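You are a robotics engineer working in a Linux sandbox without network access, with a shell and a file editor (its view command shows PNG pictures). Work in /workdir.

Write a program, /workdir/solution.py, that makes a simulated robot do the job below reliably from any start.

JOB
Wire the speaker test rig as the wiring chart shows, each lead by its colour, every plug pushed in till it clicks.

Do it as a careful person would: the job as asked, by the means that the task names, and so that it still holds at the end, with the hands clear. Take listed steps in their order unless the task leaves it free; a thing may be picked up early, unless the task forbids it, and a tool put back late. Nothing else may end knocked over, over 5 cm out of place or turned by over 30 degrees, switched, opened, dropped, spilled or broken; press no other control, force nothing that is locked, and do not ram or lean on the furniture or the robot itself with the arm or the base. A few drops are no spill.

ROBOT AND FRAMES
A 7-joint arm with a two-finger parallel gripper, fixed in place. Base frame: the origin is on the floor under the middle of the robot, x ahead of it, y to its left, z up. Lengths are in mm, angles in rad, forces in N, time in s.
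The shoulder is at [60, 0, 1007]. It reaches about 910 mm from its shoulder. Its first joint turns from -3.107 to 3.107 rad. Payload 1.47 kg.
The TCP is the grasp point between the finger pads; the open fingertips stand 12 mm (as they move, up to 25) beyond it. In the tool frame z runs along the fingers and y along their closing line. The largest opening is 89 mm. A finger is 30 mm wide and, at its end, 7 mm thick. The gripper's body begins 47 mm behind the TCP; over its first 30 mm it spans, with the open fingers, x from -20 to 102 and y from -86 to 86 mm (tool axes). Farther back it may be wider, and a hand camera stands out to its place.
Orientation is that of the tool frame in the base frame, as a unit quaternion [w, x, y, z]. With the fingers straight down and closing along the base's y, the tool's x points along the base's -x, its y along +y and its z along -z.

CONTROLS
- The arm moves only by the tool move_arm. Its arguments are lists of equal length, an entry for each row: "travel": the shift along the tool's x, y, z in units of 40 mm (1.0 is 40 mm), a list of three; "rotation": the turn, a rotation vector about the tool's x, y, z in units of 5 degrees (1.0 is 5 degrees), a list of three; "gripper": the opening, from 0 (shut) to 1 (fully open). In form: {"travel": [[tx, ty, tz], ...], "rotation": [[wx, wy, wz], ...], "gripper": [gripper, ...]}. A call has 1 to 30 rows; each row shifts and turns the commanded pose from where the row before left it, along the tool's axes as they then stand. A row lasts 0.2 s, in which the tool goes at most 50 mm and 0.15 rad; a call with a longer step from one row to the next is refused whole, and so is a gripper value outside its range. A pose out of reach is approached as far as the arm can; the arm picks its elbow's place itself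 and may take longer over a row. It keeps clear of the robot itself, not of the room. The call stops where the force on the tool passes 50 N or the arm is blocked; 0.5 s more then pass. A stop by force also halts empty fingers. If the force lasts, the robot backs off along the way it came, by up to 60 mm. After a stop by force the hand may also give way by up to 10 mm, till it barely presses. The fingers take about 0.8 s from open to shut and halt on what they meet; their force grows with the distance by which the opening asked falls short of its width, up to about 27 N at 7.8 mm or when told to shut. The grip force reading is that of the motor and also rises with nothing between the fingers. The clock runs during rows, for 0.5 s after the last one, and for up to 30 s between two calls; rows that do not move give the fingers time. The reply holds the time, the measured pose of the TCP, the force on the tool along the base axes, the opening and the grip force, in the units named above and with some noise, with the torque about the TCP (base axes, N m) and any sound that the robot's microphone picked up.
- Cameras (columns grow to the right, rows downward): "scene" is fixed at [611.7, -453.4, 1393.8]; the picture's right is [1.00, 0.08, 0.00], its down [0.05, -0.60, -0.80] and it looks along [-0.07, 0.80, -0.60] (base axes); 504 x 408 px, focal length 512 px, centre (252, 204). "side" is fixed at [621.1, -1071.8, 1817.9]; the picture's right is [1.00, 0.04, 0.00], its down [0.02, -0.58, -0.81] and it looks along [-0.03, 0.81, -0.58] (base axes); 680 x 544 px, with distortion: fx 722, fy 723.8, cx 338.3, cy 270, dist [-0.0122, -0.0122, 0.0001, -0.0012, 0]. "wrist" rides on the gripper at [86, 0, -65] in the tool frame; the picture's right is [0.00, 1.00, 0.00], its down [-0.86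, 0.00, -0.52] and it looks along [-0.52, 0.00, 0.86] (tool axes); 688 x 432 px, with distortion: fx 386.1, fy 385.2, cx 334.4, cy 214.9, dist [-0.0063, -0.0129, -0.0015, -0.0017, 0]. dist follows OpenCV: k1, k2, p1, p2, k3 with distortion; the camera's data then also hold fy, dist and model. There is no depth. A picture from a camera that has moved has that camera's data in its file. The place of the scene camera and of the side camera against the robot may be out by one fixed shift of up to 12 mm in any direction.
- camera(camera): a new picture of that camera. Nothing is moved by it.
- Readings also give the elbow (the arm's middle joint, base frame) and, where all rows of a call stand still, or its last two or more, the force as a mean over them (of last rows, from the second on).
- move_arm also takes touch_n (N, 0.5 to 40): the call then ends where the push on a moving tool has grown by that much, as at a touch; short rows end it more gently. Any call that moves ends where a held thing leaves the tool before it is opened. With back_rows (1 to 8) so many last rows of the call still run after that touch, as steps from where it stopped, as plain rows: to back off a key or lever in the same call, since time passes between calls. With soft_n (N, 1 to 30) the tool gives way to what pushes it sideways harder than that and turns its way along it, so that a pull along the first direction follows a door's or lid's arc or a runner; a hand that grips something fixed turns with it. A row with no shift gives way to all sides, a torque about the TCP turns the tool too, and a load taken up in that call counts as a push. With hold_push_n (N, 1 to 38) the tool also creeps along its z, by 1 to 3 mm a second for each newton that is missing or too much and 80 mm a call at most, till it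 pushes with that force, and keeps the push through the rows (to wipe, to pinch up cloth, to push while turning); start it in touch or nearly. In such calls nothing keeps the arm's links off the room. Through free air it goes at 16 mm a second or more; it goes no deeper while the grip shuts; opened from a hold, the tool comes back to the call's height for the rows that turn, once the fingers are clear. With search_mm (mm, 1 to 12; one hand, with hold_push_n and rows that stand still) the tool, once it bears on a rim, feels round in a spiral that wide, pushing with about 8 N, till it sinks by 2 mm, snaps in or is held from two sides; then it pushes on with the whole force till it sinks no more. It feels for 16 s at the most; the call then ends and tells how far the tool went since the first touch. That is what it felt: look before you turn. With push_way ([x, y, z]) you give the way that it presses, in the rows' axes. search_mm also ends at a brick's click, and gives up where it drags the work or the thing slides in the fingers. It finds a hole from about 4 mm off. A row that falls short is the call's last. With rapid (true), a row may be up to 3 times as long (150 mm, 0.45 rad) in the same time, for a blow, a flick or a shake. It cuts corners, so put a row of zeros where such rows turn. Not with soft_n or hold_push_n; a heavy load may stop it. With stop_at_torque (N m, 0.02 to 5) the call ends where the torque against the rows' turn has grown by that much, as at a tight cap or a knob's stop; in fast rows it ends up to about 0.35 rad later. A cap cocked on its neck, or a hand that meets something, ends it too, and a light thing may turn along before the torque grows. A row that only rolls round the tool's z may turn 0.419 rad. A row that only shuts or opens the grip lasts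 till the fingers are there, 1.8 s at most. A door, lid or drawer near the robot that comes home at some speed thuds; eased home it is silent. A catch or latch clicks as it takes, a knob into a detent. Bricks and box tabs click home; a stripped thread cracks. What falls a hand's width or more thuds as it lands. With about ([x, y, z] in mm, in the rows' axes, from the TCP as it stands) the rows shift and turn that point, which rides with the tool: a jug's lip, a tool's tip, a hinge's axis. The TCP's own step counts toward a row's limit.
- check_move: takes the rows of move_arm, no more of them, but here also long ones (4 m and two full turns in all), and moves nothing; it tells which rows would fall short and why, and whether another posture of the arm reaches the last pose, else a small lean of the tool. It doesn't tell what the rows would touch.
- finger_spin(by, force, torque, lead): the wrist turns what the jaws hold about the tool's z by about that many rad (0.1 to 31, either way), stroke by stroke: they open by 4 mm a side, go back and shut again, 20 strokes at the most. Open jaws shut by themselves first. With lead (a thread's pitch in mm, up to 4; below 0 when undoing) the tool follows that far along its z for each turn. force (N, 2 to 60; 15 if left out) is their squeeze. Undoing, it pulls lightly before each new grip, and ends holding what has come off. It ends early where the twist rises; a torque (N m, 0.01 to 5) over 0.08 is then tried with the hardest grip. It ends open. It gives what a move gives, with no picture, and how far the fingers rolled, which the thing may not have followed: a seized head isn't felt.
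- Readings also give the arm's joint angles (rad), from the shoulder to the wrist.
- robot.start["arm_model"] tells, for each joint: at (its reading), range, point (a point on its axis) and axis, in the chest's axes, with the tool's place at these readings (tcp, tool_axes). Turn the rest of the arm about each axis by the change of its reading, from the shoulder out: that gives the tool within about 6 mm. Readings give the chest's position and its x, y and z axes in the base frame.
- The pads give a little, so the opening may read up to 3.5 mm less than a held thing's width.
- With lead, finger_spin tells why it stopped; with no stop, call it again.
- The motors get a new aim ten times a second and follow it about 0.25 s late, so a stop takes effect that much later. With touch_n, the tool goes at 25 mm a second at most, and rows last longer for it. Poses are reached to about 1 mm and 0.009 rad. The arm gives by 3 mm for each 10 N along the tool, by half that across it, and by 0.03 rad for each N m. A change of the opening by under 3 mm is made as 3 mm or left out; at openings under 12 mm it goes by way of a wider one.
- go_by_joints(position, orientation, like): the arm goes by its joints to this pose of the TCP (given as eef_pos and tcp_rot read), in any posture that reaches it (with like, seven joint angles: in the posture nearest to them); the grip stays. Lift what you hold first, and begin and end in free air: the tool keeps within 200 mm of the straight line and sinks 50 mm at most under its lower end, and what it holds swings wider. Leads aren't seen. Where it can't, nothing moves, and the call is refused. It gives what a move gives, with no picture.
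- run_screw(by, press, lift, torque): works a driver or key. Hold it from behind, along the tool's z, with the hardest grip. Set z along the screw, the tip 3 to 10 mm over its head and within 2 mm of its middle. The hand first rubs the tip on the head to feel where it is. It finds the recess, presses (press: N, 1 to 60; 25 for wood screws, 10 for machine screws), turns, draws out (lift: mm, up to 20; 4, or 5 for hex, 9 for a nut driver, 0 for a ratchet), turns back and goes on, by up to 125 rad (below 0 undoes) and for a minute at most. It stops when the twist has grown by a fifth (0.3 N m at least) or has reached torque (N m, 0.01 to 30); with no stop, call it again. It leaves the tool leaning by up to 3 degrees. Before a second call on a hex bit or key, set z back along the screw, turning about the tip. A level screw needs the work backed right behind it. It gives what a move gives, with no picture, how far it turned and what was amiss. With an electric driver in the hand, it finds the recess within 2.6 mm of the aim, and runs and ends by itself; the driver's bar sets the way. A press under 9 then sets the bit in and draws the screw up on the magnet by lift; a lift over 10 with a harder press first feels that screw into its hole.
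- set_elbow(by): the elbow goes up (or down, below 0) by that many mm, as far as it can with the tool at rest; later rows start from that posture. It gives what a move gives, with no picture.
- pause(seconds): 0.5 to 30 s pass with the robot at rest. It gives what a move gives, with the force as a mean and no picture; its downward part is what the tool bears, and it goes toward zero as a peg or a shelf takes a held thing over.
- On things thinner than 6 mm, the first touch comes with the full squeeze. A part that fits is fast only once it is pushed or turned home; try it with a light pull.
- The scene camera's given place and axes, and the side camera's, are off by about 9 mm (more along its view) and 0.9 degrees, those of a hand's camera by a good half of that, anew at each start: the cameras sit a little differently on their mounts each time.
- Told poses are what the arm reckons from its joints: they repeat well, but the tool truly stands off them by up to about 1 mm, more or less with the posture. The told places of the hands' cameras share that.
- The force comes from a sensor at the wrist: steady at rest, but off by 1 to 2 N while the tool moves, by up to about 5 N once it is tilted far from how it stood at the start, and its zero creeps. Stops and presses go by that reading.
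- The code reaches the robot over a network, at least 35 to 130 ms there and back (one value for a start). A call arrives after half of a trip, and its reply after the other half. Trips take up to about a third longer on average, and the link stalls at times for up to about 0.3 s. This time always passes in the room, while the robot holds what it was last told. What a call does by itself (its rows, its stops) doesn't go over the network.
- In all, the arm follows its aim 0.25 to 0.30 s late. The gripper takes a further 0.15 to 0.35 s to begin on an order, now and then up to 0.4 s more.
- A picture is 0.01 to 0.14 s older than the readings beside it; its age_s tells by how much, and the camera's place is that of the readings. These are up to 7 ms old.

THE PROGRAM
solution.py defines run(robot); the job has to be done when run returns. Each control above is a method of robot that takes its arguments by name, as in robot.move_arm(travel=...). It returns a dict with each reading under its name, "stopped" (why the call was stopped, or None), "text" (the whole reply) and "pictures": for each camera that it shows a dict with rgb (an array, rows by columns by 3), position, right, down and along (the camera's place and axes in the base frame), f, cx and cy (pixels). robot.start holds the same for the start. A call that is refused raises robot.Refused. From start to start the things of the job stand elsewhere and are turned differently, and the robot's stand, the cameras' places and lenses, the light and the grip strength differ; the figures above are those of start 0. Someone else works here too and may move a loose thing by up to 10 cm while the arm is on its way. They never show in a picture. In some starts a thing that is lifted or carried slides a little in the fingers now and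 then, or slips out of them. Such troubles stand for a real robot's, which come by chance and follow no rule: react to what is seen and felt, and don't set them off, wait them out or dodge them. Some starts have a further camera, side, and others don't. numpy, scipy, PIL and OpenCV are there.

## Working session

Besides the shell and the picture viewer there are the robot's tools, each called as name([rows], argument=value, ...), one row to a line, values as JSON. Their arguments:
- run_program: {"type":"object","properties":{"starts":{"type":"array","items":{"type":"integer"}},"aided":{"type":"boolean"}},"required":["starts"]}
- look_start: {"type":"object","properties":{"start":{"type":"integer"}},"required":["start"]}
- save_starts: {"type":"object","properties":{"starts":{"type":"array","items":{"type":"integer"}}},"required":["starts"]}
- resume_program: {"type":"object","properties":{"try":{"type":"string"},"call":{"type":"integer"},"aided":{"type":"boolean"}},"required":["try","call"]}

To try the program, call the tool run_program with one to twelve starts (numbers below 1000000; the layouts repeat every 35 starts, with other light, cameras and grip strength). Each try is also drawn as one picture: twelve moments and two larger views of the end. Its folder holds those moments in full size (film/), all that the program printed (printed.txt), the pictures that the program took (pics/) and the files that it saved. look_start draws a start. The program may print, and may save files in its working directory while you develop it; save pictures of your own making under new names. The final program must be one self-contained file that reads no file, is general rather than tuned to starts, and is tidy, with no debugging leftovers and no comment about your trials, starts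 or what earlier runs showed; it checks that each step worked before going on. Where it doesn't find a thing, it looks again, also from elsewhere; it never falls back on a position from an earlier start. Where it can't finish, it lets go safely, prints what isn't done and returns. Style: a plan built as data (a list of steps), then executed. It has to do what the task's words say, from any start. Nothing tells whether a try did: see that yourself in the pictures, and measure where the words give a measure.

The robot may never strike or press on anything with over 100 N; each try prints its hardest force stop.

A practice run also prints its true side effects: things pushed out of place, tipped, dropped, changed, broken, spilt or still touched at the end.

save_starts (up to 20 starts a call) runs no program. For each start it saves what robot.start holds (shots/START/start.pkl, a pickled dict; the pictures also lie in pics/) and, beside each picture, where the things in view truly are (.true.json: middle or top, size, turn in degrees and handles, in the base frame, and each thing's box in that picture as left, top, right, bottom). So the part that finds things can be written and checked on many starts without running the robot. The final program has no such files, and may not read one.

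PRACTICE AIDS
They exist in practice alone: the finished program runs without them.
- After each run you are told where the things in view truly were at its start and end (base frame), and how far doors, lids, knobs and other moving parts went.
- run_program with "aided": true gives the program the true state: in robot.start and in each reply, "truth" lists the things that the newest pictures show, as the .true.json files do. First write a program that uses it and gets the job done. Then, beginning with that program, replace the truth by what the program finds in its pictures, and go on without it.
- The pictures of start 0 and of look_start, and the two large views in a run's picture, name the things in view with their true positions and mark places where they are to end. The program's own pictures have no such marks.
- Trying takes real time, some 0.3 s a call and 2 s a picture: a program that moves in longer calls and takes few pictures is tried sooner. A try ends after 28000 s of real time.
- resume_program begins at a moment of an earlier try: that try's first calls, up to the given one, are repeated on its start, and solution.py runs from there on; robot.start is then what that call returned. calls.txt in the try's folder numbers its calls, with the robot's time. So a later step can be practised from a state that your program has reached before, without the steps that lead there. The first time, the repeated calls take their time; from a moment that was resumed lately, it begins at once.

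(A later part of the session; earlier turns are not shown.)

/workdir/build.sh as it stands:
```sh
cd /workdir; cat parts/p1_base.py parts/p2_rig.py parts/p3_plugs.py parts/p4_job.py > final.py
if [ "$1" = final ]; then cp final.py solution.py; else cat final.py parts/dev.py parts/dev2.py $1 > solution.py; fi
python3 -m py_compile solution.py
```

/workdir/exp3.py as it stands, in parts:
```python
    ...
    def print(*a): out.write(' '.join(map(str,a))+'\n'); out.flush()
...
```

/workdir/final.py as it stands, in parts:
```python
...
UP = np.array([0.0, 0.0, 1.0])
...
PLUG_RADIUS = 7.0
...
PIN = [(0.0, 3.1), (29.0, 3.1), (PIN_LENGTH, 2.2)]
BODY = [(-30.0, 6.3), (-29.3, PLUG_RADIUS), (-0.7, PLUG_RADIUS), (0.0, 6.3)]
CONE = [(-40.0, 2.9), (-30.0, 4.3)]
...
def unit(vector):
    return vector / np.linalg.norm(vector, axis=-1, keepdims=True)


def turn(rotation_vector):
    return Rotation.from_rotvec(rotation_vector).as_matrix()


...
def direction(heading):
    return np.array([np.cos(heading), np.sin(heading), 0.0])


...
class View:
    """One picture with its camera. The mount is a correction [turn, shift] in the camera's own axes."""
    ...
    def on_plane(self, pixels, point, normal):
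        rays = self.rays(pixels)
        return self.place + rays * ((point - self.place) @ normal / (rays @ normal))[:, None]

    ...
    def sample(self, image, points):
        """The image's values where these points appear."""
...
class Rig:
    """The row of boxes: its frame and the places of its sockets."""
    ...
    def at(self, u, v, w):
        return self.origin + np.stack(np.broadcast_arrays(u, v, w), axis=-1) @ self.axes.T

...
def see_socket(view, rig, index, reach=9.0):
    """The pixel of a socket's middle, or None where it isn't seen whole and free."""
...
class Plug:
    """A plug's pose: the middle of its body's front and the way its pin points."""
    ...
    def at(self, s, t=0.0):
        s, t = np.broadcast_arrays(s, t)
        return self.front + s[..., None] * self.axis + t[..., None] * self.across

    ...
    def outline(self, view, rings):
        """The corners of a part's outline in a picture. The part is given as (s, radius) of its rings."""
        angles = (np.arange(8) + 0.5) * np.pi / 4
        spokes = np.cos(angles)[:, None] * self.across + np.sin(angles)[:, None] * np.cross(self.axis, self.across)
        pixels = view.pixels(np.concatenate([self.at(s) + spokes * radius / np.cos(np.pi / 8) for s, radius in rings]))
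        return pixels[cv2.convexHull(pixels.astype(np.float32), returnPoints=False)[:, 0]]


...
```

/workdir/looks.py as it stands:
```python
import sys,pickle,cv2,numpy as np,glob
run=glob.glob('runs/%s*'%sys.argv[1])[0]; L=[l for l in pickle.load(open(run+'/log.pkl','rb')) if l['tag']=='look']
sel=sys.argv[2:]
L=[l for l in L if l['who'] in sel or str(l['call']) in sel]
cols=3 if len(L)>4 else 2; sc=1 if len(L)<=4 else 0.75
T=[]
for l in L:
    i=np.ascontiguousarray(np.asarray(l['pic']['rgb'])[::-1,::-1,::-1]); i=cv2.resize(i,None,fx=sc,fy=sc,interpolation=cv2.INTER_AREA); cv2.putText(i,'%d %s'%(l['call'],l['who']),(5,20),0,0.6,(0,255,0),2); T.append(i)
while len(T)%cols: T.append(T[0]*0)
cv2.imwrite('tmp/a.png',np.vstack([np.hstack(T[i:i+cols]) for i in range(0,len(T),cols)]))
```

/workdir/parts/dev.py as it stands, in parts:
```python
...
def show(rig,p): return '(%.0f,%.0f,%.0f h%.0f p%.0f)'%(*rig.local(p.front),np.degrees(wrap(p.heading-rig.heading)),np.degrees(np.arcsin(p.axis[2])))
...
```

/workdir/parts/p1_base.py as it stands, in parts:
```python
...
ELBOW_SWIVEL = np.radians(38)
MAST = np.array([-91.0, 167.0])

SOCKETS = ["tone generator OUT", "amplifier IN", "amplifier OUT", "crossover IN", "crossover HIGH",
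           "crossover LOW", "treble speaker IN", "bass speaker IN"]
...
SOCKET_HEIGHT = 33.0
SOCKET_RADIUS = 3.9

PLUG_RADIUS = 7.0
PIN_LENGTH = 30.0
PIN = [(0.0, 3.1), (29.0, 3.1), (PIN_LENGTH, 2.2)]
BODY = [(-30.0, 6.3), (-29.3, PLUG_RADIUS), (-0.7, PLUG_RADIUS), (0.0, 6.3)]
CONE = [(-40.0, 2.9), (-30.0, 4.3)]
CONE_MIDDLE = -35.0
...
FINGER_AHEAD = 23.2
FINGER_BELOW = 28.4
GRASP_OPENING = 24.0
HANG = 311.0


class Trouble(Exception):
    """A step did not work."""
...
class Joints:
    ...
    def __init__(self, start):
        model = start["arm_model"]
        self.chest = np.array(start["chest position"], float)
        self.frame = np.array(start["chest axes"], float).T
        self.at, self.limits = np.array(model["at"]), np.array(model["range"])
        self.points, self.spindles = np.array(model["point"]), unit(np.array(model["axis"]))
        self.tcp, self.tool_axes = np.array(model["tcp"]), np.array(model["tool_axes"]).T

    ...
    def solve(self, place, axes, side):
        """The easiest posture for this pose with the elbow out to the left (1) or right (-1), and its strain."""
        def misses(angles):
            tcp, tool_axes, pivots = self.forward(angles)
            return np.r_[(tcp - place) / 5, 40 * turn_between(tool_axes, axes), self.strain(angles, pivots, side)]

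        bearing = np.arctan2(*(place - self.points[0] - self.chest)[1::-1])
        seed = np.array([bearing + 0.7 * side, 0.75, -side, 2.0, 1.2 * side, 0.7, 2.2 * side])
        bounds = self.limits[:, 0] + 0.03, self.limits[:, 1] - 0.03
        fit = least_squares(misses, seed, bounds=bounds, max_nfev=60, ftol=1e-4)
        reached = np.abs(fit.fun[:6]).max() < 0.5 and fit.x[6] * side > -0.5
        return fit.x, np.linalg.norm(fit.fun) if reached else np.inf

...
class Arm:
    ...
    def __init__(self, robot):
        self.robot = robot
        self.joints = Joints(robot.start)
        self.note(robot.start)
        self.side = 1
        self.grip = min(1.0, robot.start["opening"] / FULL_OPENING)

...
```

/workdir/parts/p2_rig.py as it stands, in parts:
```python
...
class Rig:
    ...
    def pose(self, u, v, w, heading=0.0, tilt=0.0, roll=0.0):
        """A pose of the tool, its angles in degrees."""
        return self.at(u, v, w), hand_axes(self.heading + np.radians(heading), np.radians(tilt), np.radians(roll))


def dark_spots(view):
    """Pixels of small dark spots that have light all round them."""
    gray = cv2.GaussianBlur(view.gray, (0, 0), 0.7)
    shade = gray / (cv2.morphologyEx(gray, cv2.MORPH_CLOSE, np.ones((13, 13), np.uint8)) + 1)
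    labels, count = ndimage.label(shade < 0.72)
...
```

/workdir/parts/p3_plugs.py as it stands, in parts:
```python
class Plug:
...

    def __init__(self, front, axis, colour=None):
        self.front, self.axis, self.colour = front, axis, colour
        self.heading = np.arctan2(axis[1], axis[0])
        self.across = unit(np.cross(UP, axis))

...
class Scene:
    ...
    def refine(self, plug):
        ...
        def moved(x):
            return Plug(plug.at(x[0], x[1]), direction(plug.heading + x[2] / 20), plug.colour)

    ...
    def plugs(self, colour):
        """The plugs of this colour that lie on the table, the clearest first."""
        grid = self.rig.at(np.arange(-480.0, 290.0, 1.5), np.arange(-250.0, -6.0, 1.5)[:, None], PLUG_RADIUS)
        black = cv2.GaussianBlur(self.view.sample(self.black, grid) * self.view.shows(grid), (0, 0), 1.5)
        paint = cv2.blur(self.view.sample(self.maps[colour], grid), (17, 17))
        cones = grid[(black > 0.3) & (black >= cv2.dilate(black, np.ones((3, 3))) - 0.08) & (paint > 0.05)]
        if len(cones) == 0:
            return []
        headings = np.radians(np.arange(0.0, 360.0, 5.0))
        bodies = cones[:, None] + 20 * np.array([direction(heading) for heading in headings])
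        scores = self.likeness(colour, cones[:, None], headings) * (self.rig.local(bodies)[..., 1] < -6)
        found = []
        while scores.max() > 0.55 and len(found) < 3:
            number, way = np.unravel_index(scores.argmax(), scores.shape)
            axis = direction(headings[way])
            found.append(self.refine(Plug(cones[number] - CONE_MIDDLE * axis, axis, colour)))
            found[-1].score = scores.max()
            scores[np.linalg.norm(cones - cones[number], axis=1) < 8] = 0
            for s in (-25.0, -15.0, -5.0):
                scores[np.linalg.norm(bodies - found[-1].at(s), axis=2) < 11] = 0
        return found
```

```bash
cd /workdir && python3 looks.py 015_start10 see_held && cp tmp/a.png tmp/b.png; cat runs/015_start0/log.txt | cut -c1-200; cat runs/015_start10/log.txt | cut -c1-160 | head -60
```

```text
calibrated 0.18 [665.9 290.7 739.5] 45.0 [ 0.9  0.5 -0.1  0.6  4.  -1.4]
park white -1 -240 call 36 t 41.8
  found (64,-62,7 h2 p0) (117,-60,7 h2 p0) | true (64,-63,7 h2 p-0) (118,-60,7 h2 p-0)
  took at [119.6 -86.7  28.6] 13.9 26.9 side 1 skew 0
plug_in blue -1 6 140 call 62 t 93.4
  found (167,-84,7 h20 p0) (217,-66,7 h21 p0) | true (166,-85,7 h20 p-0) (217,-66,7 h20 p-0)
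  took at [226.2 -91.   28.8] 13.9 27.4 side 1 skew 0
  held truth-nominal [0.4 0.7 0.8] (105,-51,35 h0 p-0)
  pushed True [103.8 -27.5  55.5] [0, 1, 4, 3, 6, 10, 16, 13, 12]
plug_in blue 0 4 call 100 t 158.7
  found (22,-71,7 h31 p0) | true (21,-70,7 h31 p-0)
  took at [ 36.1 -94.5  32.6] 13.6 26.5 side 1 skew 0
  held truth-nominal [-0.2  2.1 -3.2] (-0,-50,31 h1 p-0)
  pushed True [ -0.4 -26.4  58.8] [0, 4, 8, 9, 15, 15, 22, 13, 12]
plug_in red 0 5 70 call 131 t 203.1
  found (-42,-89,7 h-7 p0) (9,-96,7 h-5 p0) | true (-43,-89,7 h-7 p-0) (10,-96,7 h-5 p-0)
  took at [ -45.2 -115.8   28.7] 13.9 26.3 side 1 skew 0
  held truth-nominal [1.2 0.4 1.1] (43,-52,34 h0 p-0)
  pushed True [ 40.5 -27.8  56. ] [0, 0, 1, 4, 4, 7, 10, 9, 10]
plug_in red 0 7 call 167 t 264.8
  found (167,-85,7 h-49 p0) | true (168,-85,7 h-48 p-0)
  took at [ 146.7 -103.4   28.5] 13.9 27.3 side 1 skew 0
  held truth-nominal [ 0.9 -0.6  0.4] (197,-52,34 h-1 p-0)
   ! enter call 186 [196.5 -54.9  55.3] stopped in row 10: the force on the tool changed by as much   
  pushed True [195.6 -26.7  56.5] [0, 0, 3, 4, 5, 9, 9, 9, 9]
plug_in yellow -1 3 call 200 t 313.2
  found (-152,-85,7 h8 p0) (-98,-78,7 h8 p0) | true (-152,-85,7 h8 p-0) (-98,-78,7 h8 p-0)
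  took at [ -94.  -104.2   29. ] 13.9 27.1 side 1 skew 0
  held truth-nominal [0.9 0.1 0.8] (-41,-53,34 h0 p-0)
  pushed True [-41.7 -26.4  55.2] [0, 2, 4, 5, 9, 15, 15, 13, 15]
plug_in yellow 0 2 call 229 t 356.4
  found (-154,-82,7 h47 p0) | true (-154,-82,7 h47 p-0)
  took at [-134.9 -100.1   28.9] 13.9 27.0 side 1 skew 0
  held truth-nominal [-0.1  1.   0.4] (-98,-51,34 h1 p-0)
  pushed True [-99.5 -25.3  54.5] [3, 8, 7, 12, 19, 24, 27, 21, 19]
plug_in white -1 1 call 261 t 403.1
  found (-354,-83,7 h33 p0) (-239,-65,7 h-0 p0) | true (-354,-83,7 h33 p-0) (-240,-68,8 h0 p-8)
  took at [-239.8  -90.1   28.9] 13.9 27.0 side 1 skew 0
  held truth-nominal [ 0.6 -3.7  0.7] (-140,-57,34 h0 p-8)
  pushed True [-141.5  -25.7   52.1] [1, 6, 8, 9, 15, 21, 18, 17, 18]
plug_in white 0 0 call 292 t 448.0
  found (-273,-104,7 h61 p0) | true (-273,-105,7 h61 p-0)
  took at [-249.9 -116.6   29. ] 13.9 27.0 side 1 skew 0
  held truth-nominal [0.1 0.3 0. ] (-210,-52,34 h1 p-0)
  pushed True [-212.7  -23.8   54.6] [8, 9, 12, 18, 24, 27, 21, 21, 20]
end; filled {6: 'blue', 4: 'blue', 5: 'red', 7: 'red', 3: 'yellow', 2: 'yellow', 1: 'white', 0: 'white'} calls 327
   ! hop refused [340.8 243.2 899.8] [ 2.7  0.7 -2.   2.5  0.6  1.   2.8]
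   ! hop refused [320.2 269.5 884. ] [ 3.   0.7 -2.1  2.7  0.9  0.6  2.8]
calibrated 0.21 [486.5 255.2 739.5] 45.0 [-0.5  0.4  0.1  0.4  1.7 -5.7]
park white -1 -240 call 44 t 54.8
  found (60,-65,7 h-15 p0) (112,-79,7 h-15 p0) | true (61,-64,7 h-15 p-0) (114,-78,7 h-15 p-0)
   ! hop refused [ 366.   197.8 1014.1] [ 2.5  0.5 -2.   2.1  0.2  1.5  2.6]
   ! hop refused [ 352.1  205.8 1039.5] [ 3.   0.5 -2.5  2.2  0.3  1.4  2.7]
  took at [ 105.2 -104.1   29.6] 13.5 27.9 side -1 skew 0
plug_in blue -1 6 140 call 86 t 129.0
  found (162,-54,7 h25 p0) (211,-31,7 h24 p0) | true (163,-54,7 h25 p-0) (212,-32,7 h25 p-0)
   ! hop refused [ 352.7  205.9 1038.9] [ 2.2  0.7 -1.6  1.9 -0.1  1.8  1.4]
   ! hop refused [ 352.5  205.9 1039.3] [ 2.6  0.7 -2.   2.1  0.1  1.5  2. ]
   ! hop refused [ 352.1  205.8 1039.5] [ 3.   0.5 -2.5  2.2  0.3  1.4  2.7]
  took at [221.2 -57.6  28.5] 13.5 28.2 side 1 skew 0
  held truth-nominal [-0.3  1.8  0. ] (104,-51,34 h0 p1)
  pushed True [106.2 -26.4  56.2] [0, 1, 4, 4, 7, 11, 12, 12, 13]
plug_in blue 0 4 call 136 t 214.5
  found (13,-72,7 h36 p0) | true (14,-71,7 h37 p-0)
  took at [ 28.4 -94.2  28.9] 14.0 27.9 side 1 skew 0
  held truth-nominal [0.8 1.1 0.2] (1,-51,34 h0 p-0)
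  pushed True [  1.1 -25.8  56.1] [0, 0, 2, 3, 5, 9, 9, 9, 9]
plug_in red 0 5 70 call 172 t 269.0
  found (-45,-86,7 h-12 p0) (-20,-99,7 h3 p0) | true (-44,-85,7 h-12 p-0) (-19,-97,7 h3 p-0)
   ! hop refused [ 360.4  203.6 1014. ] [ 2.5  0.5 -2.   2.1  0.2  1.5  2.6]
   ! hop refused [ 352.1  205.8 1039.5] [ 3.   0.5 -2.5  2.2  0.3  1.4  2.7]
  took at [ -50.5 -111.1   30.7] 14.0 28.3 side -1 skew 8
  held truth-nominal [ 0.7  1.  -1.4] (42,-51,33 h-1 p-0)
  pushed True [ 42.  -25.6  57.2] [0, 0, 4, 4, 10, 16, 21, 15, 13]
plug_in red 0 7 call 225 t 356.4
  found (169,-99,7 h-57 p0) | true (170,-99,7 h-57 p-0)
   ! hop refused [ 352.7  205.7 1038.8] [ 2.2  0.7 -1.6  1.9 -0.1  1.8  1.4]
   ! hop refused [ 352.5  205.8 1039.3] [ 2.6  0.7 -2.   2.1  0.1  1.5  2. ]
   ! hop refused [ 352.1  205.8 1039.5] [ 3.   0.5 -2.5  2.2  0.3  1.4  2.7]
  took at [ 146.  -115.3   28.9] 14.0 28.2 side 1 skew 0
  held truth-nominal [1.1 2.2 0.6] (198,-51,34 h-2 p-0)
  pushed True [197.7 -26.7  55.4] [0, 2, 4, 4, 8, 12, 12, 12, 13]
plug_in yellow -1 3 call 268 t 422.7
  found (-184,-115,7 h21 p0) (-134,-98,7 h19 p0) | true (-184,-113,7 h21 p-0) (-133,-96,7 h19 p-0)
   ! hop refused [ 337.8  226.  1013.9] [ 2.6  0.5 -2.   2.1  0.2  1.5  2.6]
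   ! hop refused [ 352.1  205.8 1039.5] [ 3.   0.5 -2.5  2.2  0.3  1.4  2.7]
  took at [-126.1 -122.2   29.7] 14.0 27.5 side -1 skew 0
  held truth-nominal [ 0.1 -0.1 -0.4] (-41,-52,33 h1 p-0)
  pushed True [-40.  -23.5  55.6] [6, 6, 12, 20, 24, 19, 20, 19, 19]
plug_in yellow 0 2 call 315 t 491.2
  found (-184,-110,7 h66 p0) | true (-183,-110,7 h66 p-0)
   ! hop refused [ 352.8  205.9 1038.9] [ 2.2  0.7 -1.6  1.9 -0.1  1.8  1.3]
   ! hop refused [ 352.6  205.9 1039.3] [ 2.6  0.7 -2.   2.1  0.1  1.5  2. ]
   ! hop refused [ 352.1  205.8 1039.5] [ 3.   0.5 -2.5  2.2  0.3  1.4  2.7]
  took at [-158.7 -122.7   28.8] 14.0 28.2 side 1 skew 0
  held truth-nominal [0.2 2.  0.2] (-98,-50,34 h0 p-0)
   ! enter call 346 [-98.9 -54.8  56.4] stopped in row 9: the force on the tool changed by as much a  
  pushed True [-97.4 -25.2  56.2] [0, 7, 7, 6, 9, 14, 12, 12, 13]
plug_in white -1 1 call 362 t 563.1
  found (-339,-91,7 h37 p0) (-246,-67,7 h15 p0) | true (-339,-89,7 h36 p-0) (-245,-67,7 h15 p-5)
   ! hop refused [ 322.4  241.7 1014. ] [ 2.6  0.5 -2.   2.   0.2  1.6  2.7]
   ! hop refused [ 352.1  205.8 1039.5] [ 3.   0.5 -2.5  2.2  0.3  1.4  2.7]
  took at [-240.1  -90.5   29.5] 14.0 27.9 side -1 skew 0
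  held truth-nominal [ 0.4 -2.3 -0.6] (-140,-55,33 h-1 p-4)
  pushed True [-139.7  -25.1   54.1] [1, 2, 7, 6, 11, 16, 17, 17, 17]
plug_in white 0 0 call 408 t 630.5
```

View /workdir/tmp/b.png

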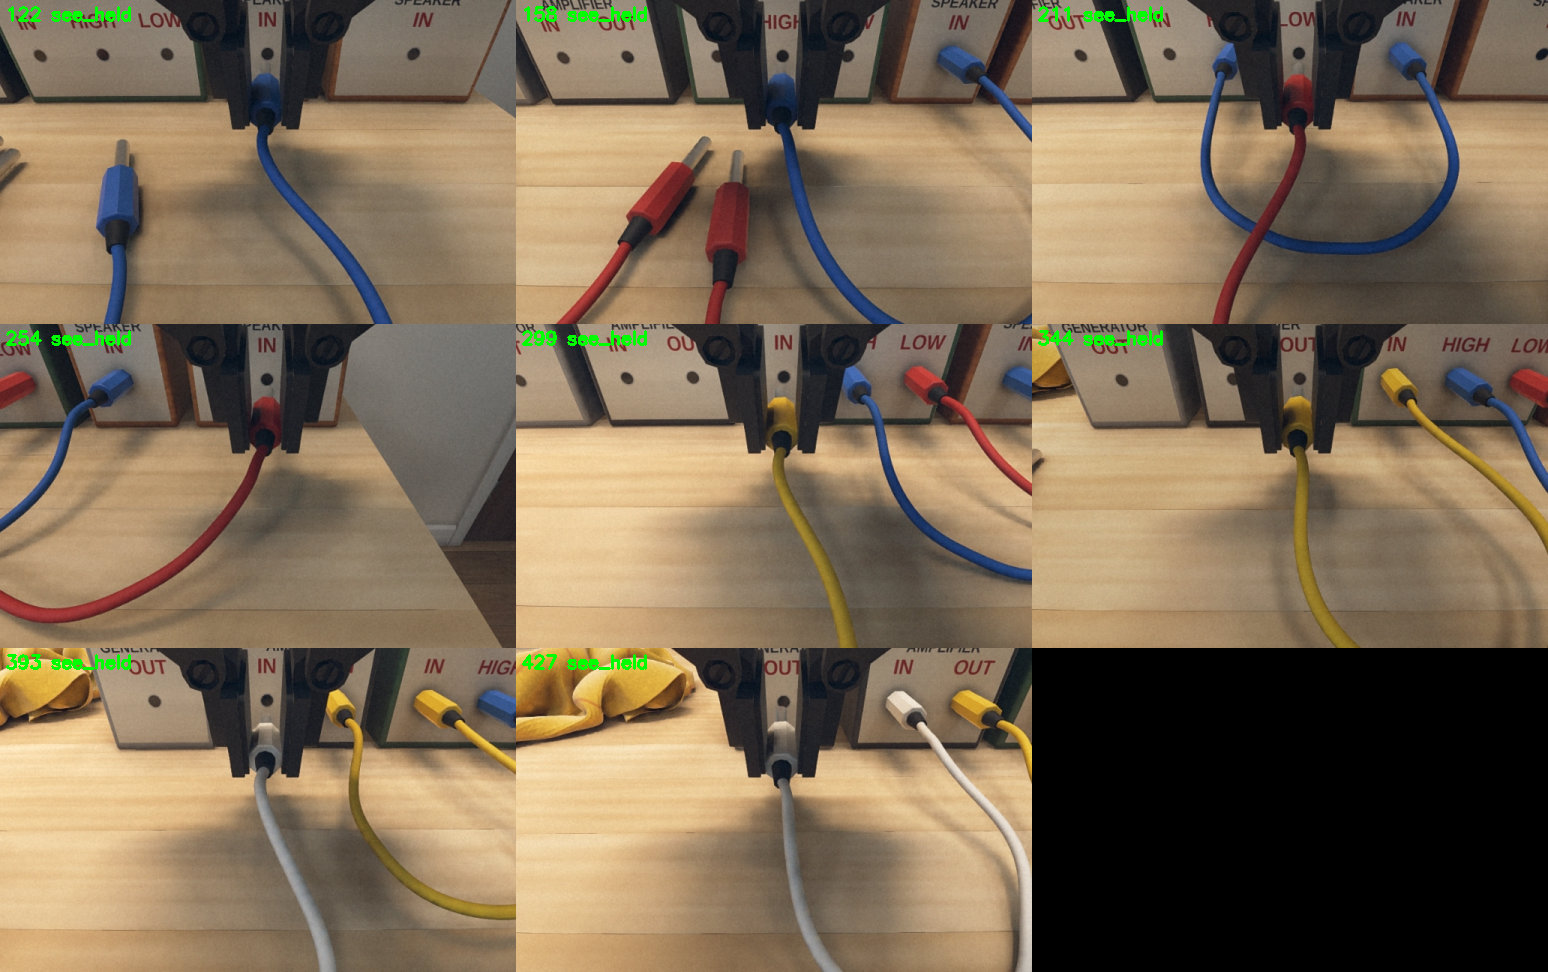

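View /workdir/start0/pics/000_scene.png

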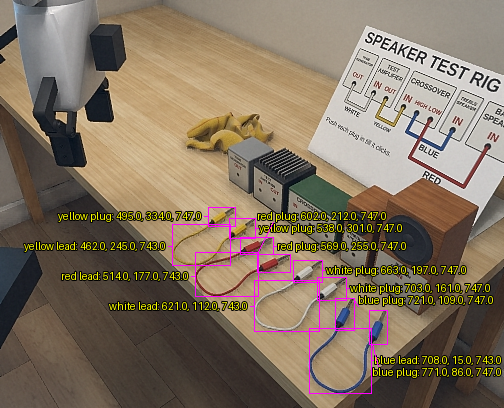

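```bash
cd /workdir && cat > zoomheld.py <<'E'
import sys,pickle,cv2,numpy as np,glob
exec(open('final.py').read())
def tplug(t):
    y,p=np.radians(t['yaw']+90),np.radians(t.get('tilt',90)); ax=direction(y)*np.sin(p)-UP*np.cos(p)
    return Plug(np.array(t['centre'])+5*ax,ax,t['name'].split()[0])
rows=[]
for run in sys.argv[1:]:
    L=[l for l in pickle.load(open(glob.glob('runs/%s*'%run)[0]+'/log.pkl','rb')) if l['tag']=='look' and l['who']=='see_held']
    T=[]
    for l in L[:8]:
        v=View(l['pic'],l['mount']); f,a,c=l['held']; nom=Plug(l['place']+l['axes']@f,l['axes']@a)
        t=min([tplug(t) for t in l['truth'] if t['name'].endswith(' plug')],key=lambda p:np.linalg.norm(p.front-nom.front))
        i=cv2.resize(np.asarray(l['pic']['rgb'])[:,:,::-1],None,fx=4,fy=4,interpolation=cv2.INTER_CUBIC)
        for part in (PIN,BODY,CONE):
            for p in t.outline(v,part): cv2.circle(i,tuple(int(x) for x in (p+.5)*4),1,(0,255,0),-1)
        x=int(v.centre[0]); i=i[4*250:4*385,4*(x-25):4*(x+25)][::-1,::-1]
        T.append(np.clip(255*(i/255.)**0.8,0,255).astype(np.uint8))
    while len(T)<8: T.append(T[0]*0)
    rows.append(np.hstack(T))
cv2.imwrite('tmp/a.png',np.vstack(rows))
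E
python3 zoomheld.py 015_start0 015_start10; python3 - <<'E'
import json,glob,numpy as np
from collections import Counter
C=Counter()
for s in range(35):
    T={}
    for f in glob.glob(f'/workdir/shots/{s}/**/*.true.json',recursive=True):
        d=json.load(open(f)); 
        for t in (d if isinstance(d,list) else d.get('things',d.get('truth',[]))):
            if t['name'].endswith(' lead'): T[t['name']]=t.get('centre') or t.get('middle')
    C[tuple(sorted(T,key=lambda n:T[n][0]-T[n][1]))]+=1
print(C)
E
```

```text
Counter({('yellow lead', 'red lead', 'white lead', 'blue lead'): 35})
```

View /workdir/tmp/a.png

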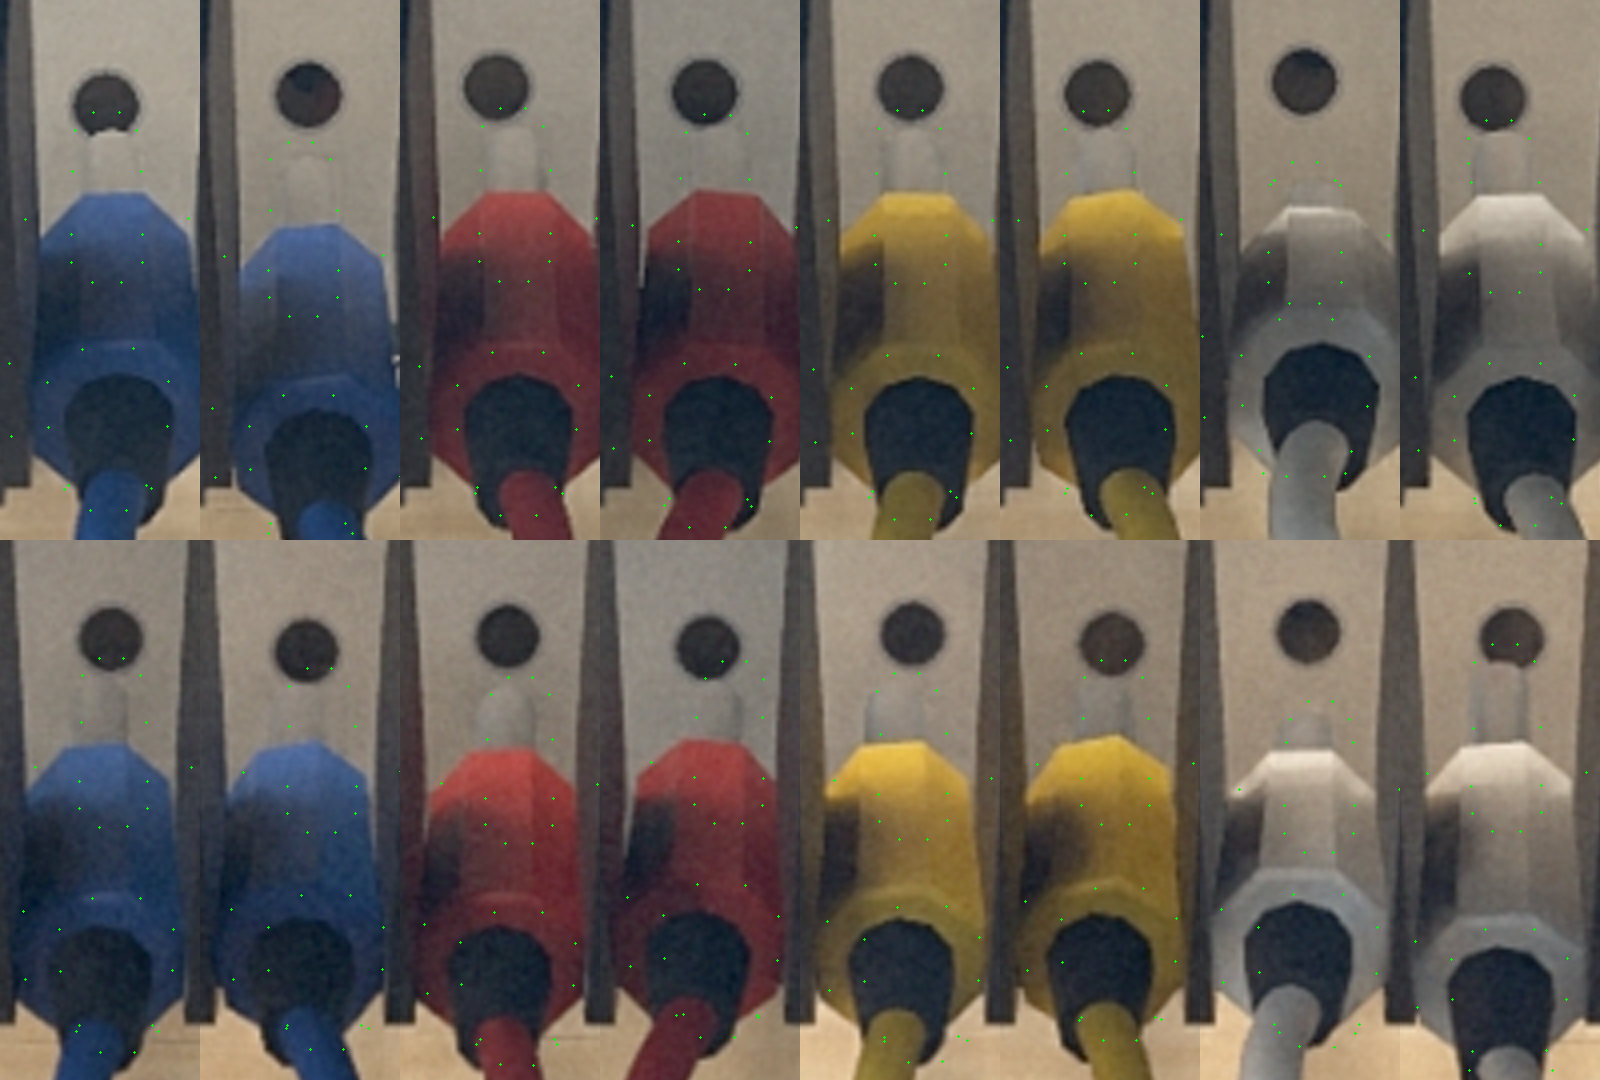

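```bash
cd /workdir && cat > parts/held.py <<'E'


def fit_held(view, expected, backdrop):
    """The pose of the plug in the fingers, from the rim of its black cone and the front edge of its body.

    The plug is seen from behind, against a plain backdrop of this colour. None where it does not show.
    """
    rgb = cv2.GaussianBlur(view.rgb, (0, 0), 0.5)
    bright = rgb.max(axis=2)
    foreign = np.tanh(np.linalg.norm(np.log((rgb + 8) / (backdrop + 8)), axis=2) / 0.6).astype(np.float32)
    frame = np.column_stack([expected.axis, expected.across, np.cross(expected.axis, expected.across)])

    def ring(x, s, angles, radii):
        """Points round the plug when it is moved by x: ahead, aside and up at its cone, pitch and yaw."""
        axes = frame @ turn(np.radians(x[:, 3:]) @ [[0, -1, 0], [0, 0, 1]])
        local = np.c_[np.full(len(angles), s - BODY[0][0]), radii * np.sin(angles), radii * np.cos(angles)]
        return (expected.at(BODY[0][0]) + x[:, :3] @ frame.T)[:, None] + local @ axes.transpose(0, 2, 1)

    def cone_edge(x):
        angles = np.radians(np.linspace(-90, 90, 19))
        inside, outside = (view.sample(bright, ring(x, CONE[1][0], angles, CONE[1][1] + by)) for by in (-0.35, 0.35))
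        level = view.sample(bright, ring(x, CONE[1][0], angles, CONE[1][1] + 1.2))
        return np.minimum((outside - inside) / (level + 10), 0.8).mean(axis=1)

    def front_edge(x):
        angles = np.radians([-56, -50, -44, -38, -32, -16, -10, -4, 4, 10, 16, 32, 38, 44, 50, 56])
        flats = 1 / np.cos((angles + np.pi / 8) % (np.pi / 4) - np.pi / 8)
        inside, outside = (view.sample(foreign, ring(x, -0.7, angles, (PLUG_RADIUS + by) * flats)) for by in (-0.4, 0.4))
        return (inside - outside).mean(axis=1)

    def doubt(x):
        return 0.002 * np.sqrt(1 + (x / [2.0, 1.0, 2.0, 5.0, 1.0]) ** 2).sum(axis=1)

    def best(score, x, *steps):
        grid = x + np.stack(np.meshgrid(*steps, indexing="ij"), axis=-1).reshape(-1, 5)
        return grid[np.argmax(score(grid) - doubt(grid))]

    x = best(cone_edge, np.zeros(5), np.arange(-12, 13, 3), np.arange(-2, 2.1, 0.5), np.arange(-10, 10, 0.35), 0, 0)
    x = best(front_edge, x, 0, 0, 0, np.arange(-30, 30, 0.5), np.arange(-4, 4.1, 1))
    for size in (1.0, 1.0, 0.5, 0.5, 0.25):
        x = best(lambda x: cone_edge(x) + front_edge(x), x,
                 *(size * np.linspace(-reach, reach, count) for reach, count in ((1.5, 7), (0.2, 3), (0.8, 9), (1, 5), (0.6, 3))))
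    rear, front = (ring(x[None], s, np.zeros(1), 0.0)[0, 0] for s in (BODY[0][0], 0.0))
    plug = Plug(front, unit(front - rear), expected.colour)
    plug.info = x, cone_edge(x[None])[0], front_edge(x[None])[0]
    return plug
E
cat > t11.py <<'E'
import sys,pickle,cv2,numpy as np,glob,time
exec(open('final.py').read()); 
if 'fit_held' not in dir(): exec(open('parts/held.py').read())
np.set_printoptions(suppress=True,precision=1,linewidth=200)
def tplug(t):
    y,p=np.radians(t['yaw']+90),np.radians(t.get('tilt',90)); ax=direction(y)*np.sin(p)-UP*np.cos(p)
    return Plug(np.array(t['centre'])+5*ax,ax,t['name'].split()[0])
rows=[]
for run in sys.argv[1:]:
    A=pickle.load(open(glob.glob('runs/%s*'%run)[0]+'/log.pkl','rb'))
    L=[l for l in A if l['tag']=='look' and l['who']=='see_held']
    T=[]
    for l in L[:8]:
        v=View(l['pic'],l['mount']); f,a,c=l['held']; nom=Plug(l['place']+l['axes']@f,l['axes']@a); rig=Rig(*l['rig'])
        t=min([tplug(t) for t in l['truth'] if t['name'].endswith(' plug')],key=lambda p:np.linalg.norm(p.front-nom.front))
        k=np.argmin(np.linalg.norm(rig.sockets-nom.front,axis=1))
        ang=np.linspace(0,6.28,16)[:,None]; back=np.median(v.sample(v.rgb,rig.sockets[k]+6.5*(np.cos(ang)*UP+np.sin(ang)*rig.right)),axis=0)
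        t0=time.time(); p=fit_held(v,nom,back); t0=time.time()-t0
        px=see_socket(v,rig,k,4.0); so=None if px is None else (v.on_plane(px,rig.origin,rig.ahead)[0]-rig.sockets[k])@rig.axes
        print(c[:3],k,'x',p.info[0],'sc %.2f %.2f'%p.info[1:],'tip fit-true',(p.at(30)-t.at(30))@rig.axes,'dpitch %.1f'%np.degrees(p.axis[2]-t.axis[2]),'sock',so,'%.2fs'%t0)
        i=cv2.resize(np.asarray(l['pic']['rgb'])[:,:,::-1],None,fx=4,fy=4,interpolation=cv2.INTER_CUBIC)
        i=np.clip(255*(i/255.)**0.8,0,255).astype(np.uint8)
        for part in (PIN,BODY,CONE):
            cv2.polylines(i,[np.round((p.outline(v,part)+.5)*4-.5).astype(np.int32)],True,(0,255,0),1)
        x=int(v.centre[0]); i=i[4*250:4*385,4*(x-25):4*(x+25)][::-1,::-1]
        T.append(i)
    while len(T)<8: T.append(T[0]*0)
    rows.append(np.hstack(T))
cv2.imwrite('tmp/a.png',np.vstack(rows))
E
python3 t11.py 015_start0 015_start10
```

```text
blu 6 x [ 9.5 -1.4 -5.1  2.   0.4] sc 0.32 0.59 tip fit-true [ 0.5  8.8 -3.7] dpitch 2.2 sock [ 0.   0.  -0.2] 0.16s
blu 4 x [ 5.9 -1.  -6.3  0.6  0.4] sc 0.30 0.45 tip fit-true [ 1.   3.8 -2.5] dpitch 0.6 sock [ 0.1  0.  -0. ] 0.11s
red 5 x [ 2.5 -1.3 -1.6 -0.1  0. ] sc 0.39 0.51 tip fit-true [ 0.2  2.1 -2.7] dpitch -0.1 sock [ 0.3  0.  -0.2] 0.11s
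red 7 x [ 3.  -1.  -2.1  0.2 -0.6] sc 0.40 0.63 tip fit-true [ 0.2  3.6 -2.1] dpitch 0.4 sock [ 0.1  0.  -0.2] 0.12s
yel 3 x [ 4.6 -1.4 -3.2  0.4  0. ] sc 0.56 0.31 tip fit-true [ 0.5  4.5 -3.7] dpitch 0.2 sock [ 0.  -0.  -0.3] 0.12s
yel 2 x [ 4.6 -1.4 -3.   0.2  0.5] sc 0.54 0.32 tip fit-true [ 1.6  3.7 -3.1] dpitch 0.3 sock [ 0.2 -0.  -0.4] 0.12s
whi 1 x [ 2.6 -1.7  0.2 -7.4  0.1] sc 0.53 0.23 tip fit-true [ 1.   6.1 -4. ] dpitch 0.5 sock [ 0.2  0.  -0.4] 0.14s
whi 0 x [ 8.5 -1.4 -4.9  1.5  1.2] sc 0.49 0.46 tip fit-true [ 0.7  8.2 -3.2] dpitch 1.7 sock [ 0.1  0.  -0.1] 0.12s
blu 6 x [ 0.6  1.5 -2.3  1.1  0. ] sc 0.29 0.53 tip fit-true [-1.2 -1.2 -1.6] dpitch 0.1 sock [ 0.   0.  -0.2] 0.13s
blu 4 x [ 1.9  1.1 -1.8  0.1  0. ] sc 0.28 0.47 tip fit-true [-2.   0.8 -1.7] dpitch 0.4 sock [-0.1  0.   0.1] 0.12s
red 5 x [ 2.4  1.1 -3.   0.2 -0.7] sc 0.39 0.43 tip fit-true [-1.4  1.4 -1.4] dpitch 0.2 sock [-0.  -0.   1.3] 0.12s
red 7 x [ 2.1  1.8 -1.4 -0.2 -1.4] sc 0.34 0.57 tip fit-true [-2.4 -0.1 -2.2] dpitch -0.3 sock [-0.1  0.  -0.3] 0.12s
yel 3 x [ 3.4  1.1 -3.   0.4  0.4] sc 0.54 0.30 tip fit-true [-1.1  3.4 -2.2] dpitch 0.4 sock [-0.1  0.   0.9] 0.12s
yel 2 x [ 2.4  1.2 -2.1  0.1 -0.1] sc 0.54 0.27 tip fit-true [-1.2  0.3 -2.1] dpitch 0.1 sock [-0.1  0.   0. ] 0.12s
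whi 1 x [ 4.1  1.4 -2.  -3.4 -0.4] sc 0.57 0.45 tip fit-true [-1.7  6.4 -2.9] dpitch 0.6 sock [-0.2 -0.   0.9] 0.12s
whi 0 x [ 8.1  1.6 -7.3  6.8  0.1] sc 0.49 0.51 tip fit-true [-0.5  8.8 -3.4] dpitch 2.4 sock [ 0.1 -0.   0.3] 0.15s
```

View /workdir/tmp/a.png

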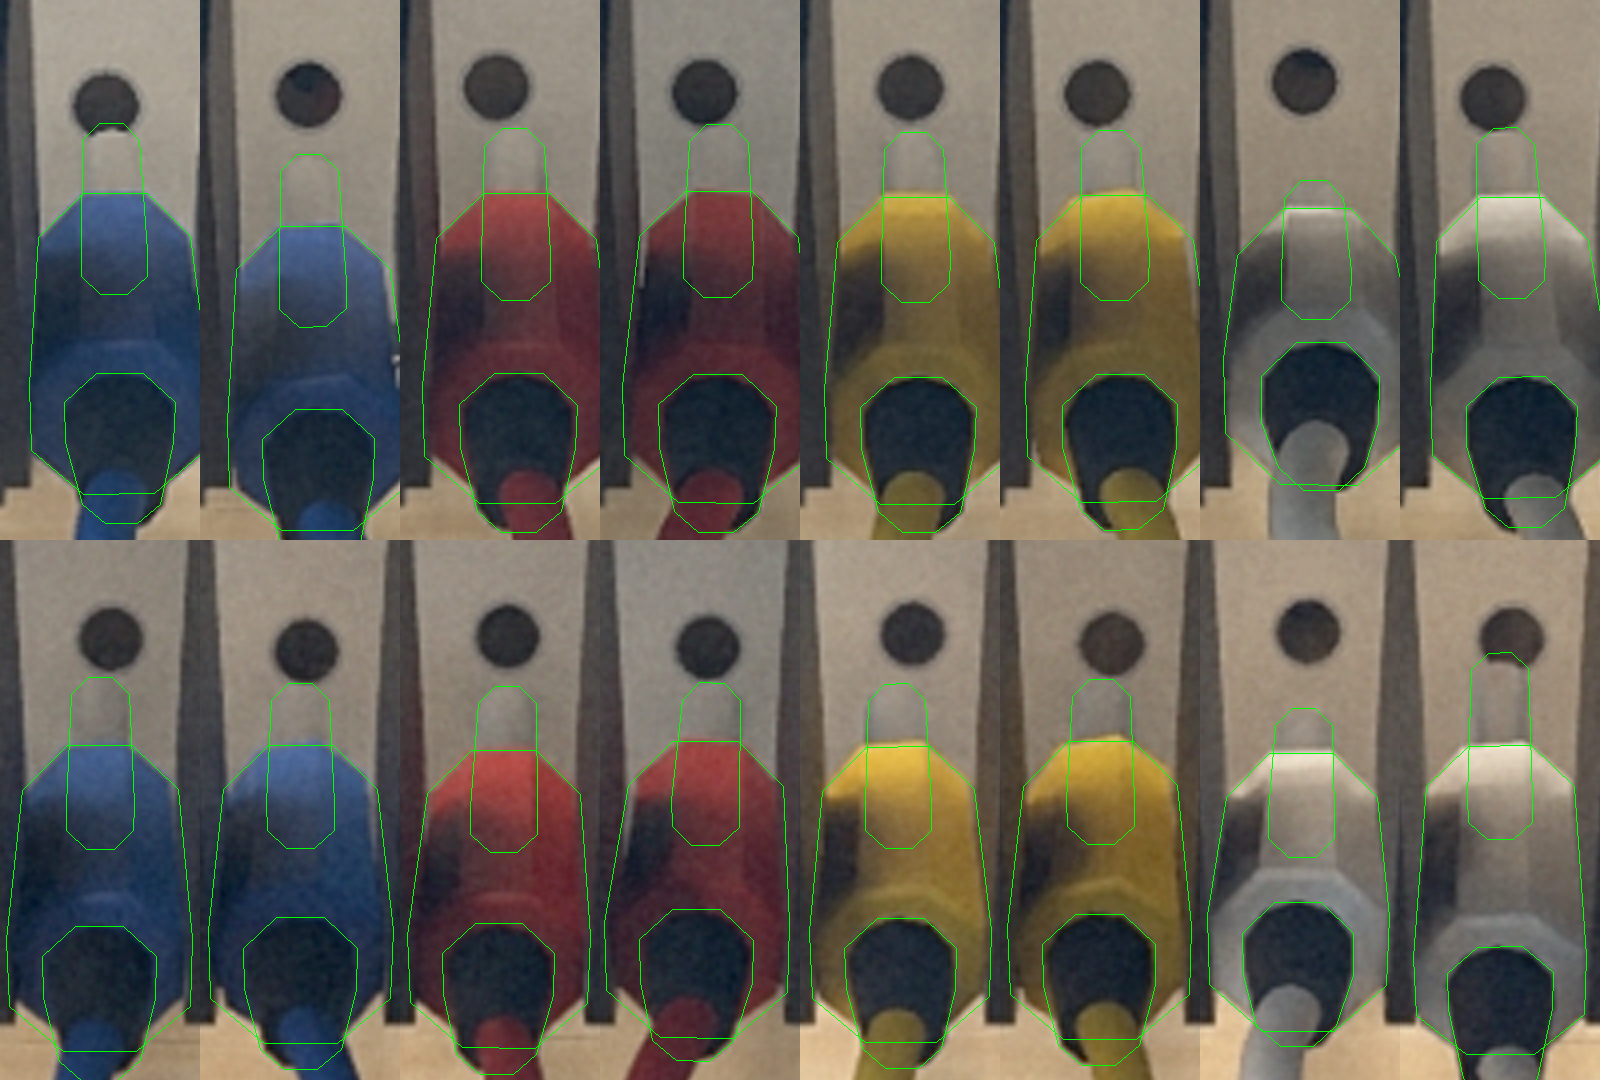

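```bash
cd /workdir && cp -r parts parts_v1 && python3 - <<'E'
import re
b=open('parts/p1_base.py').read()
b=b.replace("""SOCKET_RADIUS = 3.9
""","""SOCKET_RADIUS = 3.9
BOXES = [(-248.0, 68.0, 97.0), (68.0, 140.0, 138.0), (140.0, 254.0, 192.0)]
TABLE_RIGHT, TABLE_FRONT = 262.0, -238.0
""")
b=b.replace("CONE = [(-40.0, 2.9), (-30.0, 4.3)]","CONE = [(-40.0, 2.9), (-30.0, 4.2)]")
b=b.replace("""FINGER_BELOW = 28.4
""","""FINGER_BELOW = 28.4
FINGER_CORNER_BELOW = 17.2
HAND = np.array([(x, y * half_width, z) for xs, half_width, z in
                 (((-15, 15), 20, 24), ((-20, 20), 55, -25), ((-20, 102), 80, -47), ((-45, 115), 80, -80), ((-55, 55), 55, -150))
                 for x in np.linspace(*xs, 4) for y in np.linspace(-1, 1, 7)])
""")
b=b.replace("""        bounds = self.limits[:, 0] + 0.03, self.limits[:, 1] - 0.03
        fit = least_squares(misses, seed, bounds=bounds, max_nfev=60, ftol=1e-4)""","""        low, high = self.limits[:, 0] + 0.03, np.r_[BEFORE_MAST, self.limits[1:, 1] - 0.03]
        fit = least_squares(misses, np.clip(seed, low + 0.1, high - 0.1), bounds=(low, high), max_nfev=60, ftol=1e-4)""")
b=b.replace("MAST = np.array([-91.0, 167.0])\n","MAST = np.array([-91.0, 167.0])\nBEFORE_MAST = 2.0\n")
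open('parts/p1_base.py','w').write(b)

r=open('parts/p2_rig.py').read()
r=r.replace('''np.radians(tilt), np.radians(roll))
''','''np.radians(tilt), np.radians(roll))

    def clearance(self, place, axes):
        """How far the hand stays off the boxes in this pose."""
        u, v, w = self.local(place + HAND @ axes.T).T
        return min(np.max([left - u, u - right, -v, w - top], axis=0).min() for left, right, top in BOXES)
''')
open('parts/p2_rig.py','w').write(r)

p=open('parts/p3_plugs.py').read()
p=p.replace('''    def __init__(self, front, axis, colour=None):
        self.front, self.axis, self.colour = front, axis, colour
''','''    def __init__(self, front, axis, colour=None, likeness=1.0):
        self.front, self.axis, self.colour, self.likeness = front, axis, colour, likeness
''')
p=p.replace("direction(plug.heading + x[2] / 20), plug.colour)","direction(plug.heading + x[2] / 20), plug.colour, plug.likeness)")
p=p.replace("np.arange(-480.0, 290.0, 1.5), np.arange(-250.0, -6.0, 1.5)[:, None]","np.arange(-480.0, TABLE_RIGHT, 1.5), np.arange(TABLE_FRONT, -6.0, 1.5)[:, None]")
p=p.replace('''axis, axis, colour)))
            found[-1].score = scores.max()
''','''axis, axis, colour, scores.max())))
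''')
h=open('parts/held.py').read()
h=h.replace("return 0.002 * np.sqrt(1 + (x / [2.0, 1.0, 2.0, 5.0, 1.0]) ** 2).sum(axis=1)","return 0.002 * np.sqrt(1 + (x / [0.4, 1.0, 2.0, 5.0, 1.0]) ** 2).sum(axis=1)")
h=h.replace("""    plug = Plug(front, unit(front - rear), expected.colour)
    plug.info = x, cone_edge(x[None])[0], front_edge(x[None])[0]
    return plug
""","""    likeness = min(cone_edge(x[None])[0], front_edge(x[None])[0])
    return Plug(front, unit(front - rear), expected.colour, likeness)
""").replace(" None where it does not show.","")
open('parts/p3_plugs.py','w').write(p+h)
E
rm parts/held.py; sh build.sh; sed -i "s/,'x',p.info\[0\],'sc %.2f %.2f'%p.info\[1:\]/,'fit-nom',(p.at(30)-nom.at(30))@rig.axes,'sc %.2f'%p.likeness/" t11.py; python3 t11.py 015_start0 015_start10
```

```text
blu 6 fit-nom [ 0.9  1.9 -1.7] sc 0.32 tip fit-true [ 0.5  1.2 -2.4] dpitch -0.1 sock [ 0.   0.  -0.2] 0.12s
blu 4 fit-nom [ 0.5  0.4 -4.5] sc 0.29 tip fit-true [ 1.  -1.7 -1.4] dpitch -1.1 sock [ 0.1  0.  -0. ] 0.10s
red 5 fit-nom [ 1.2  0.4 -1.3] sc 0.40 tip fit-true [ 0.1 -0.  -2.4] dpitch -0.8 sock [ 0.3  0.  -0.2] 0.09s
red 7 fit-nom [ 1.5  1.9 -1.7] sc 0.41 tip fit-true [ 0.1  2.5 -2. ] dpitch -0.1 sock [ 0.1  0.  -0.2] 0.11s
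yel 3 fit-nom [ 1.5  1.6 -2.3] sc 0.31 tip fit-true [ 0.6  1.5 -3.2] dpitch -0.8 sock [ 0.  -0.  -0.3] 0.12s
yel 2 fit-nom [ 0.9  0.5 -2. ] sc 0.32 tip fit-true [ 1.6 -0.5 -2.4] dpitch -1.0 sock [ 0.2 -0.  -0.4] 0.12s
whi 1 fit-nom [ 1.3 -0.2 -6.9] sc 0.22 tip fit-true [ 0.8  3.8 -3.5] dpitch -0.2 sock [ 0.2  0.  -0.4] 0.11s
whi 0 fit-nom [ 0.2  2.6 -2.3] sc 0.43 tip fit-true [ 0.7  2.3 -2.2] dpitch -0.1 sock [ 0.1  0.  -0.1] 0.11s
blu 6 fit-nom [-1.5  0.2 -1.1] sc 0.30 tip fit-true [-1.2 -1.5 -1.7] dpitch -0.2 sock [ 0.   0.  -0.2] 0.11s
blu 4 fit-nom [-1.2  0.5 -1.5] sc 0.29 tip fit-true [-2.1 -0.6 -1.6] dpitch -0.1 sock [-0.1  0.   0.1] 0.11s
red 5 fit-nom [-0.4  0.4 -2.5] sc 0.39 tip fit-true [-1.4 -0.6 -1.1] dpitch -0.5 sock [-0.  -0.   1.3] 0.09s
red 7 fit-nom [-0.4  0.2 -1.3] sc 0.34 tip fit-true [-2.5 -1.9 -1.9] dpitch -0.9 sock [-0.1  0.  -0.3] 0.10s
yel 3 fit-nom [-1.3  0.4 -2. ] sc 0.30 tip fit-true [-0.9  0.4 -1.6] dpitch -0.5 sock [-0.1  0.   0.9] 0.09s
yel 2 fit-nom [-1.1  0.7 -1.7] sc 0.27 tip fit-true [-1.2 -1.3 -1.9] dpitch -0.5 sock [-0.1  0.   0. ] 0.09s
whi 1 fit-nom [-1.2  0.3 -4.8] sc 0.43 tip fit-true [-1.9  2.7 -2.2] dpitch -0.4 sock [-0.2 -0.   0.9] 0.10s
whi 0 fit-nom [-1.7  0.8  0.9] sc 0.50 tip fit-true [-0.4  1.9 -2.3] dpitch 0.0 sock [ 0.1 -0.   0.3] 0.10s
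```

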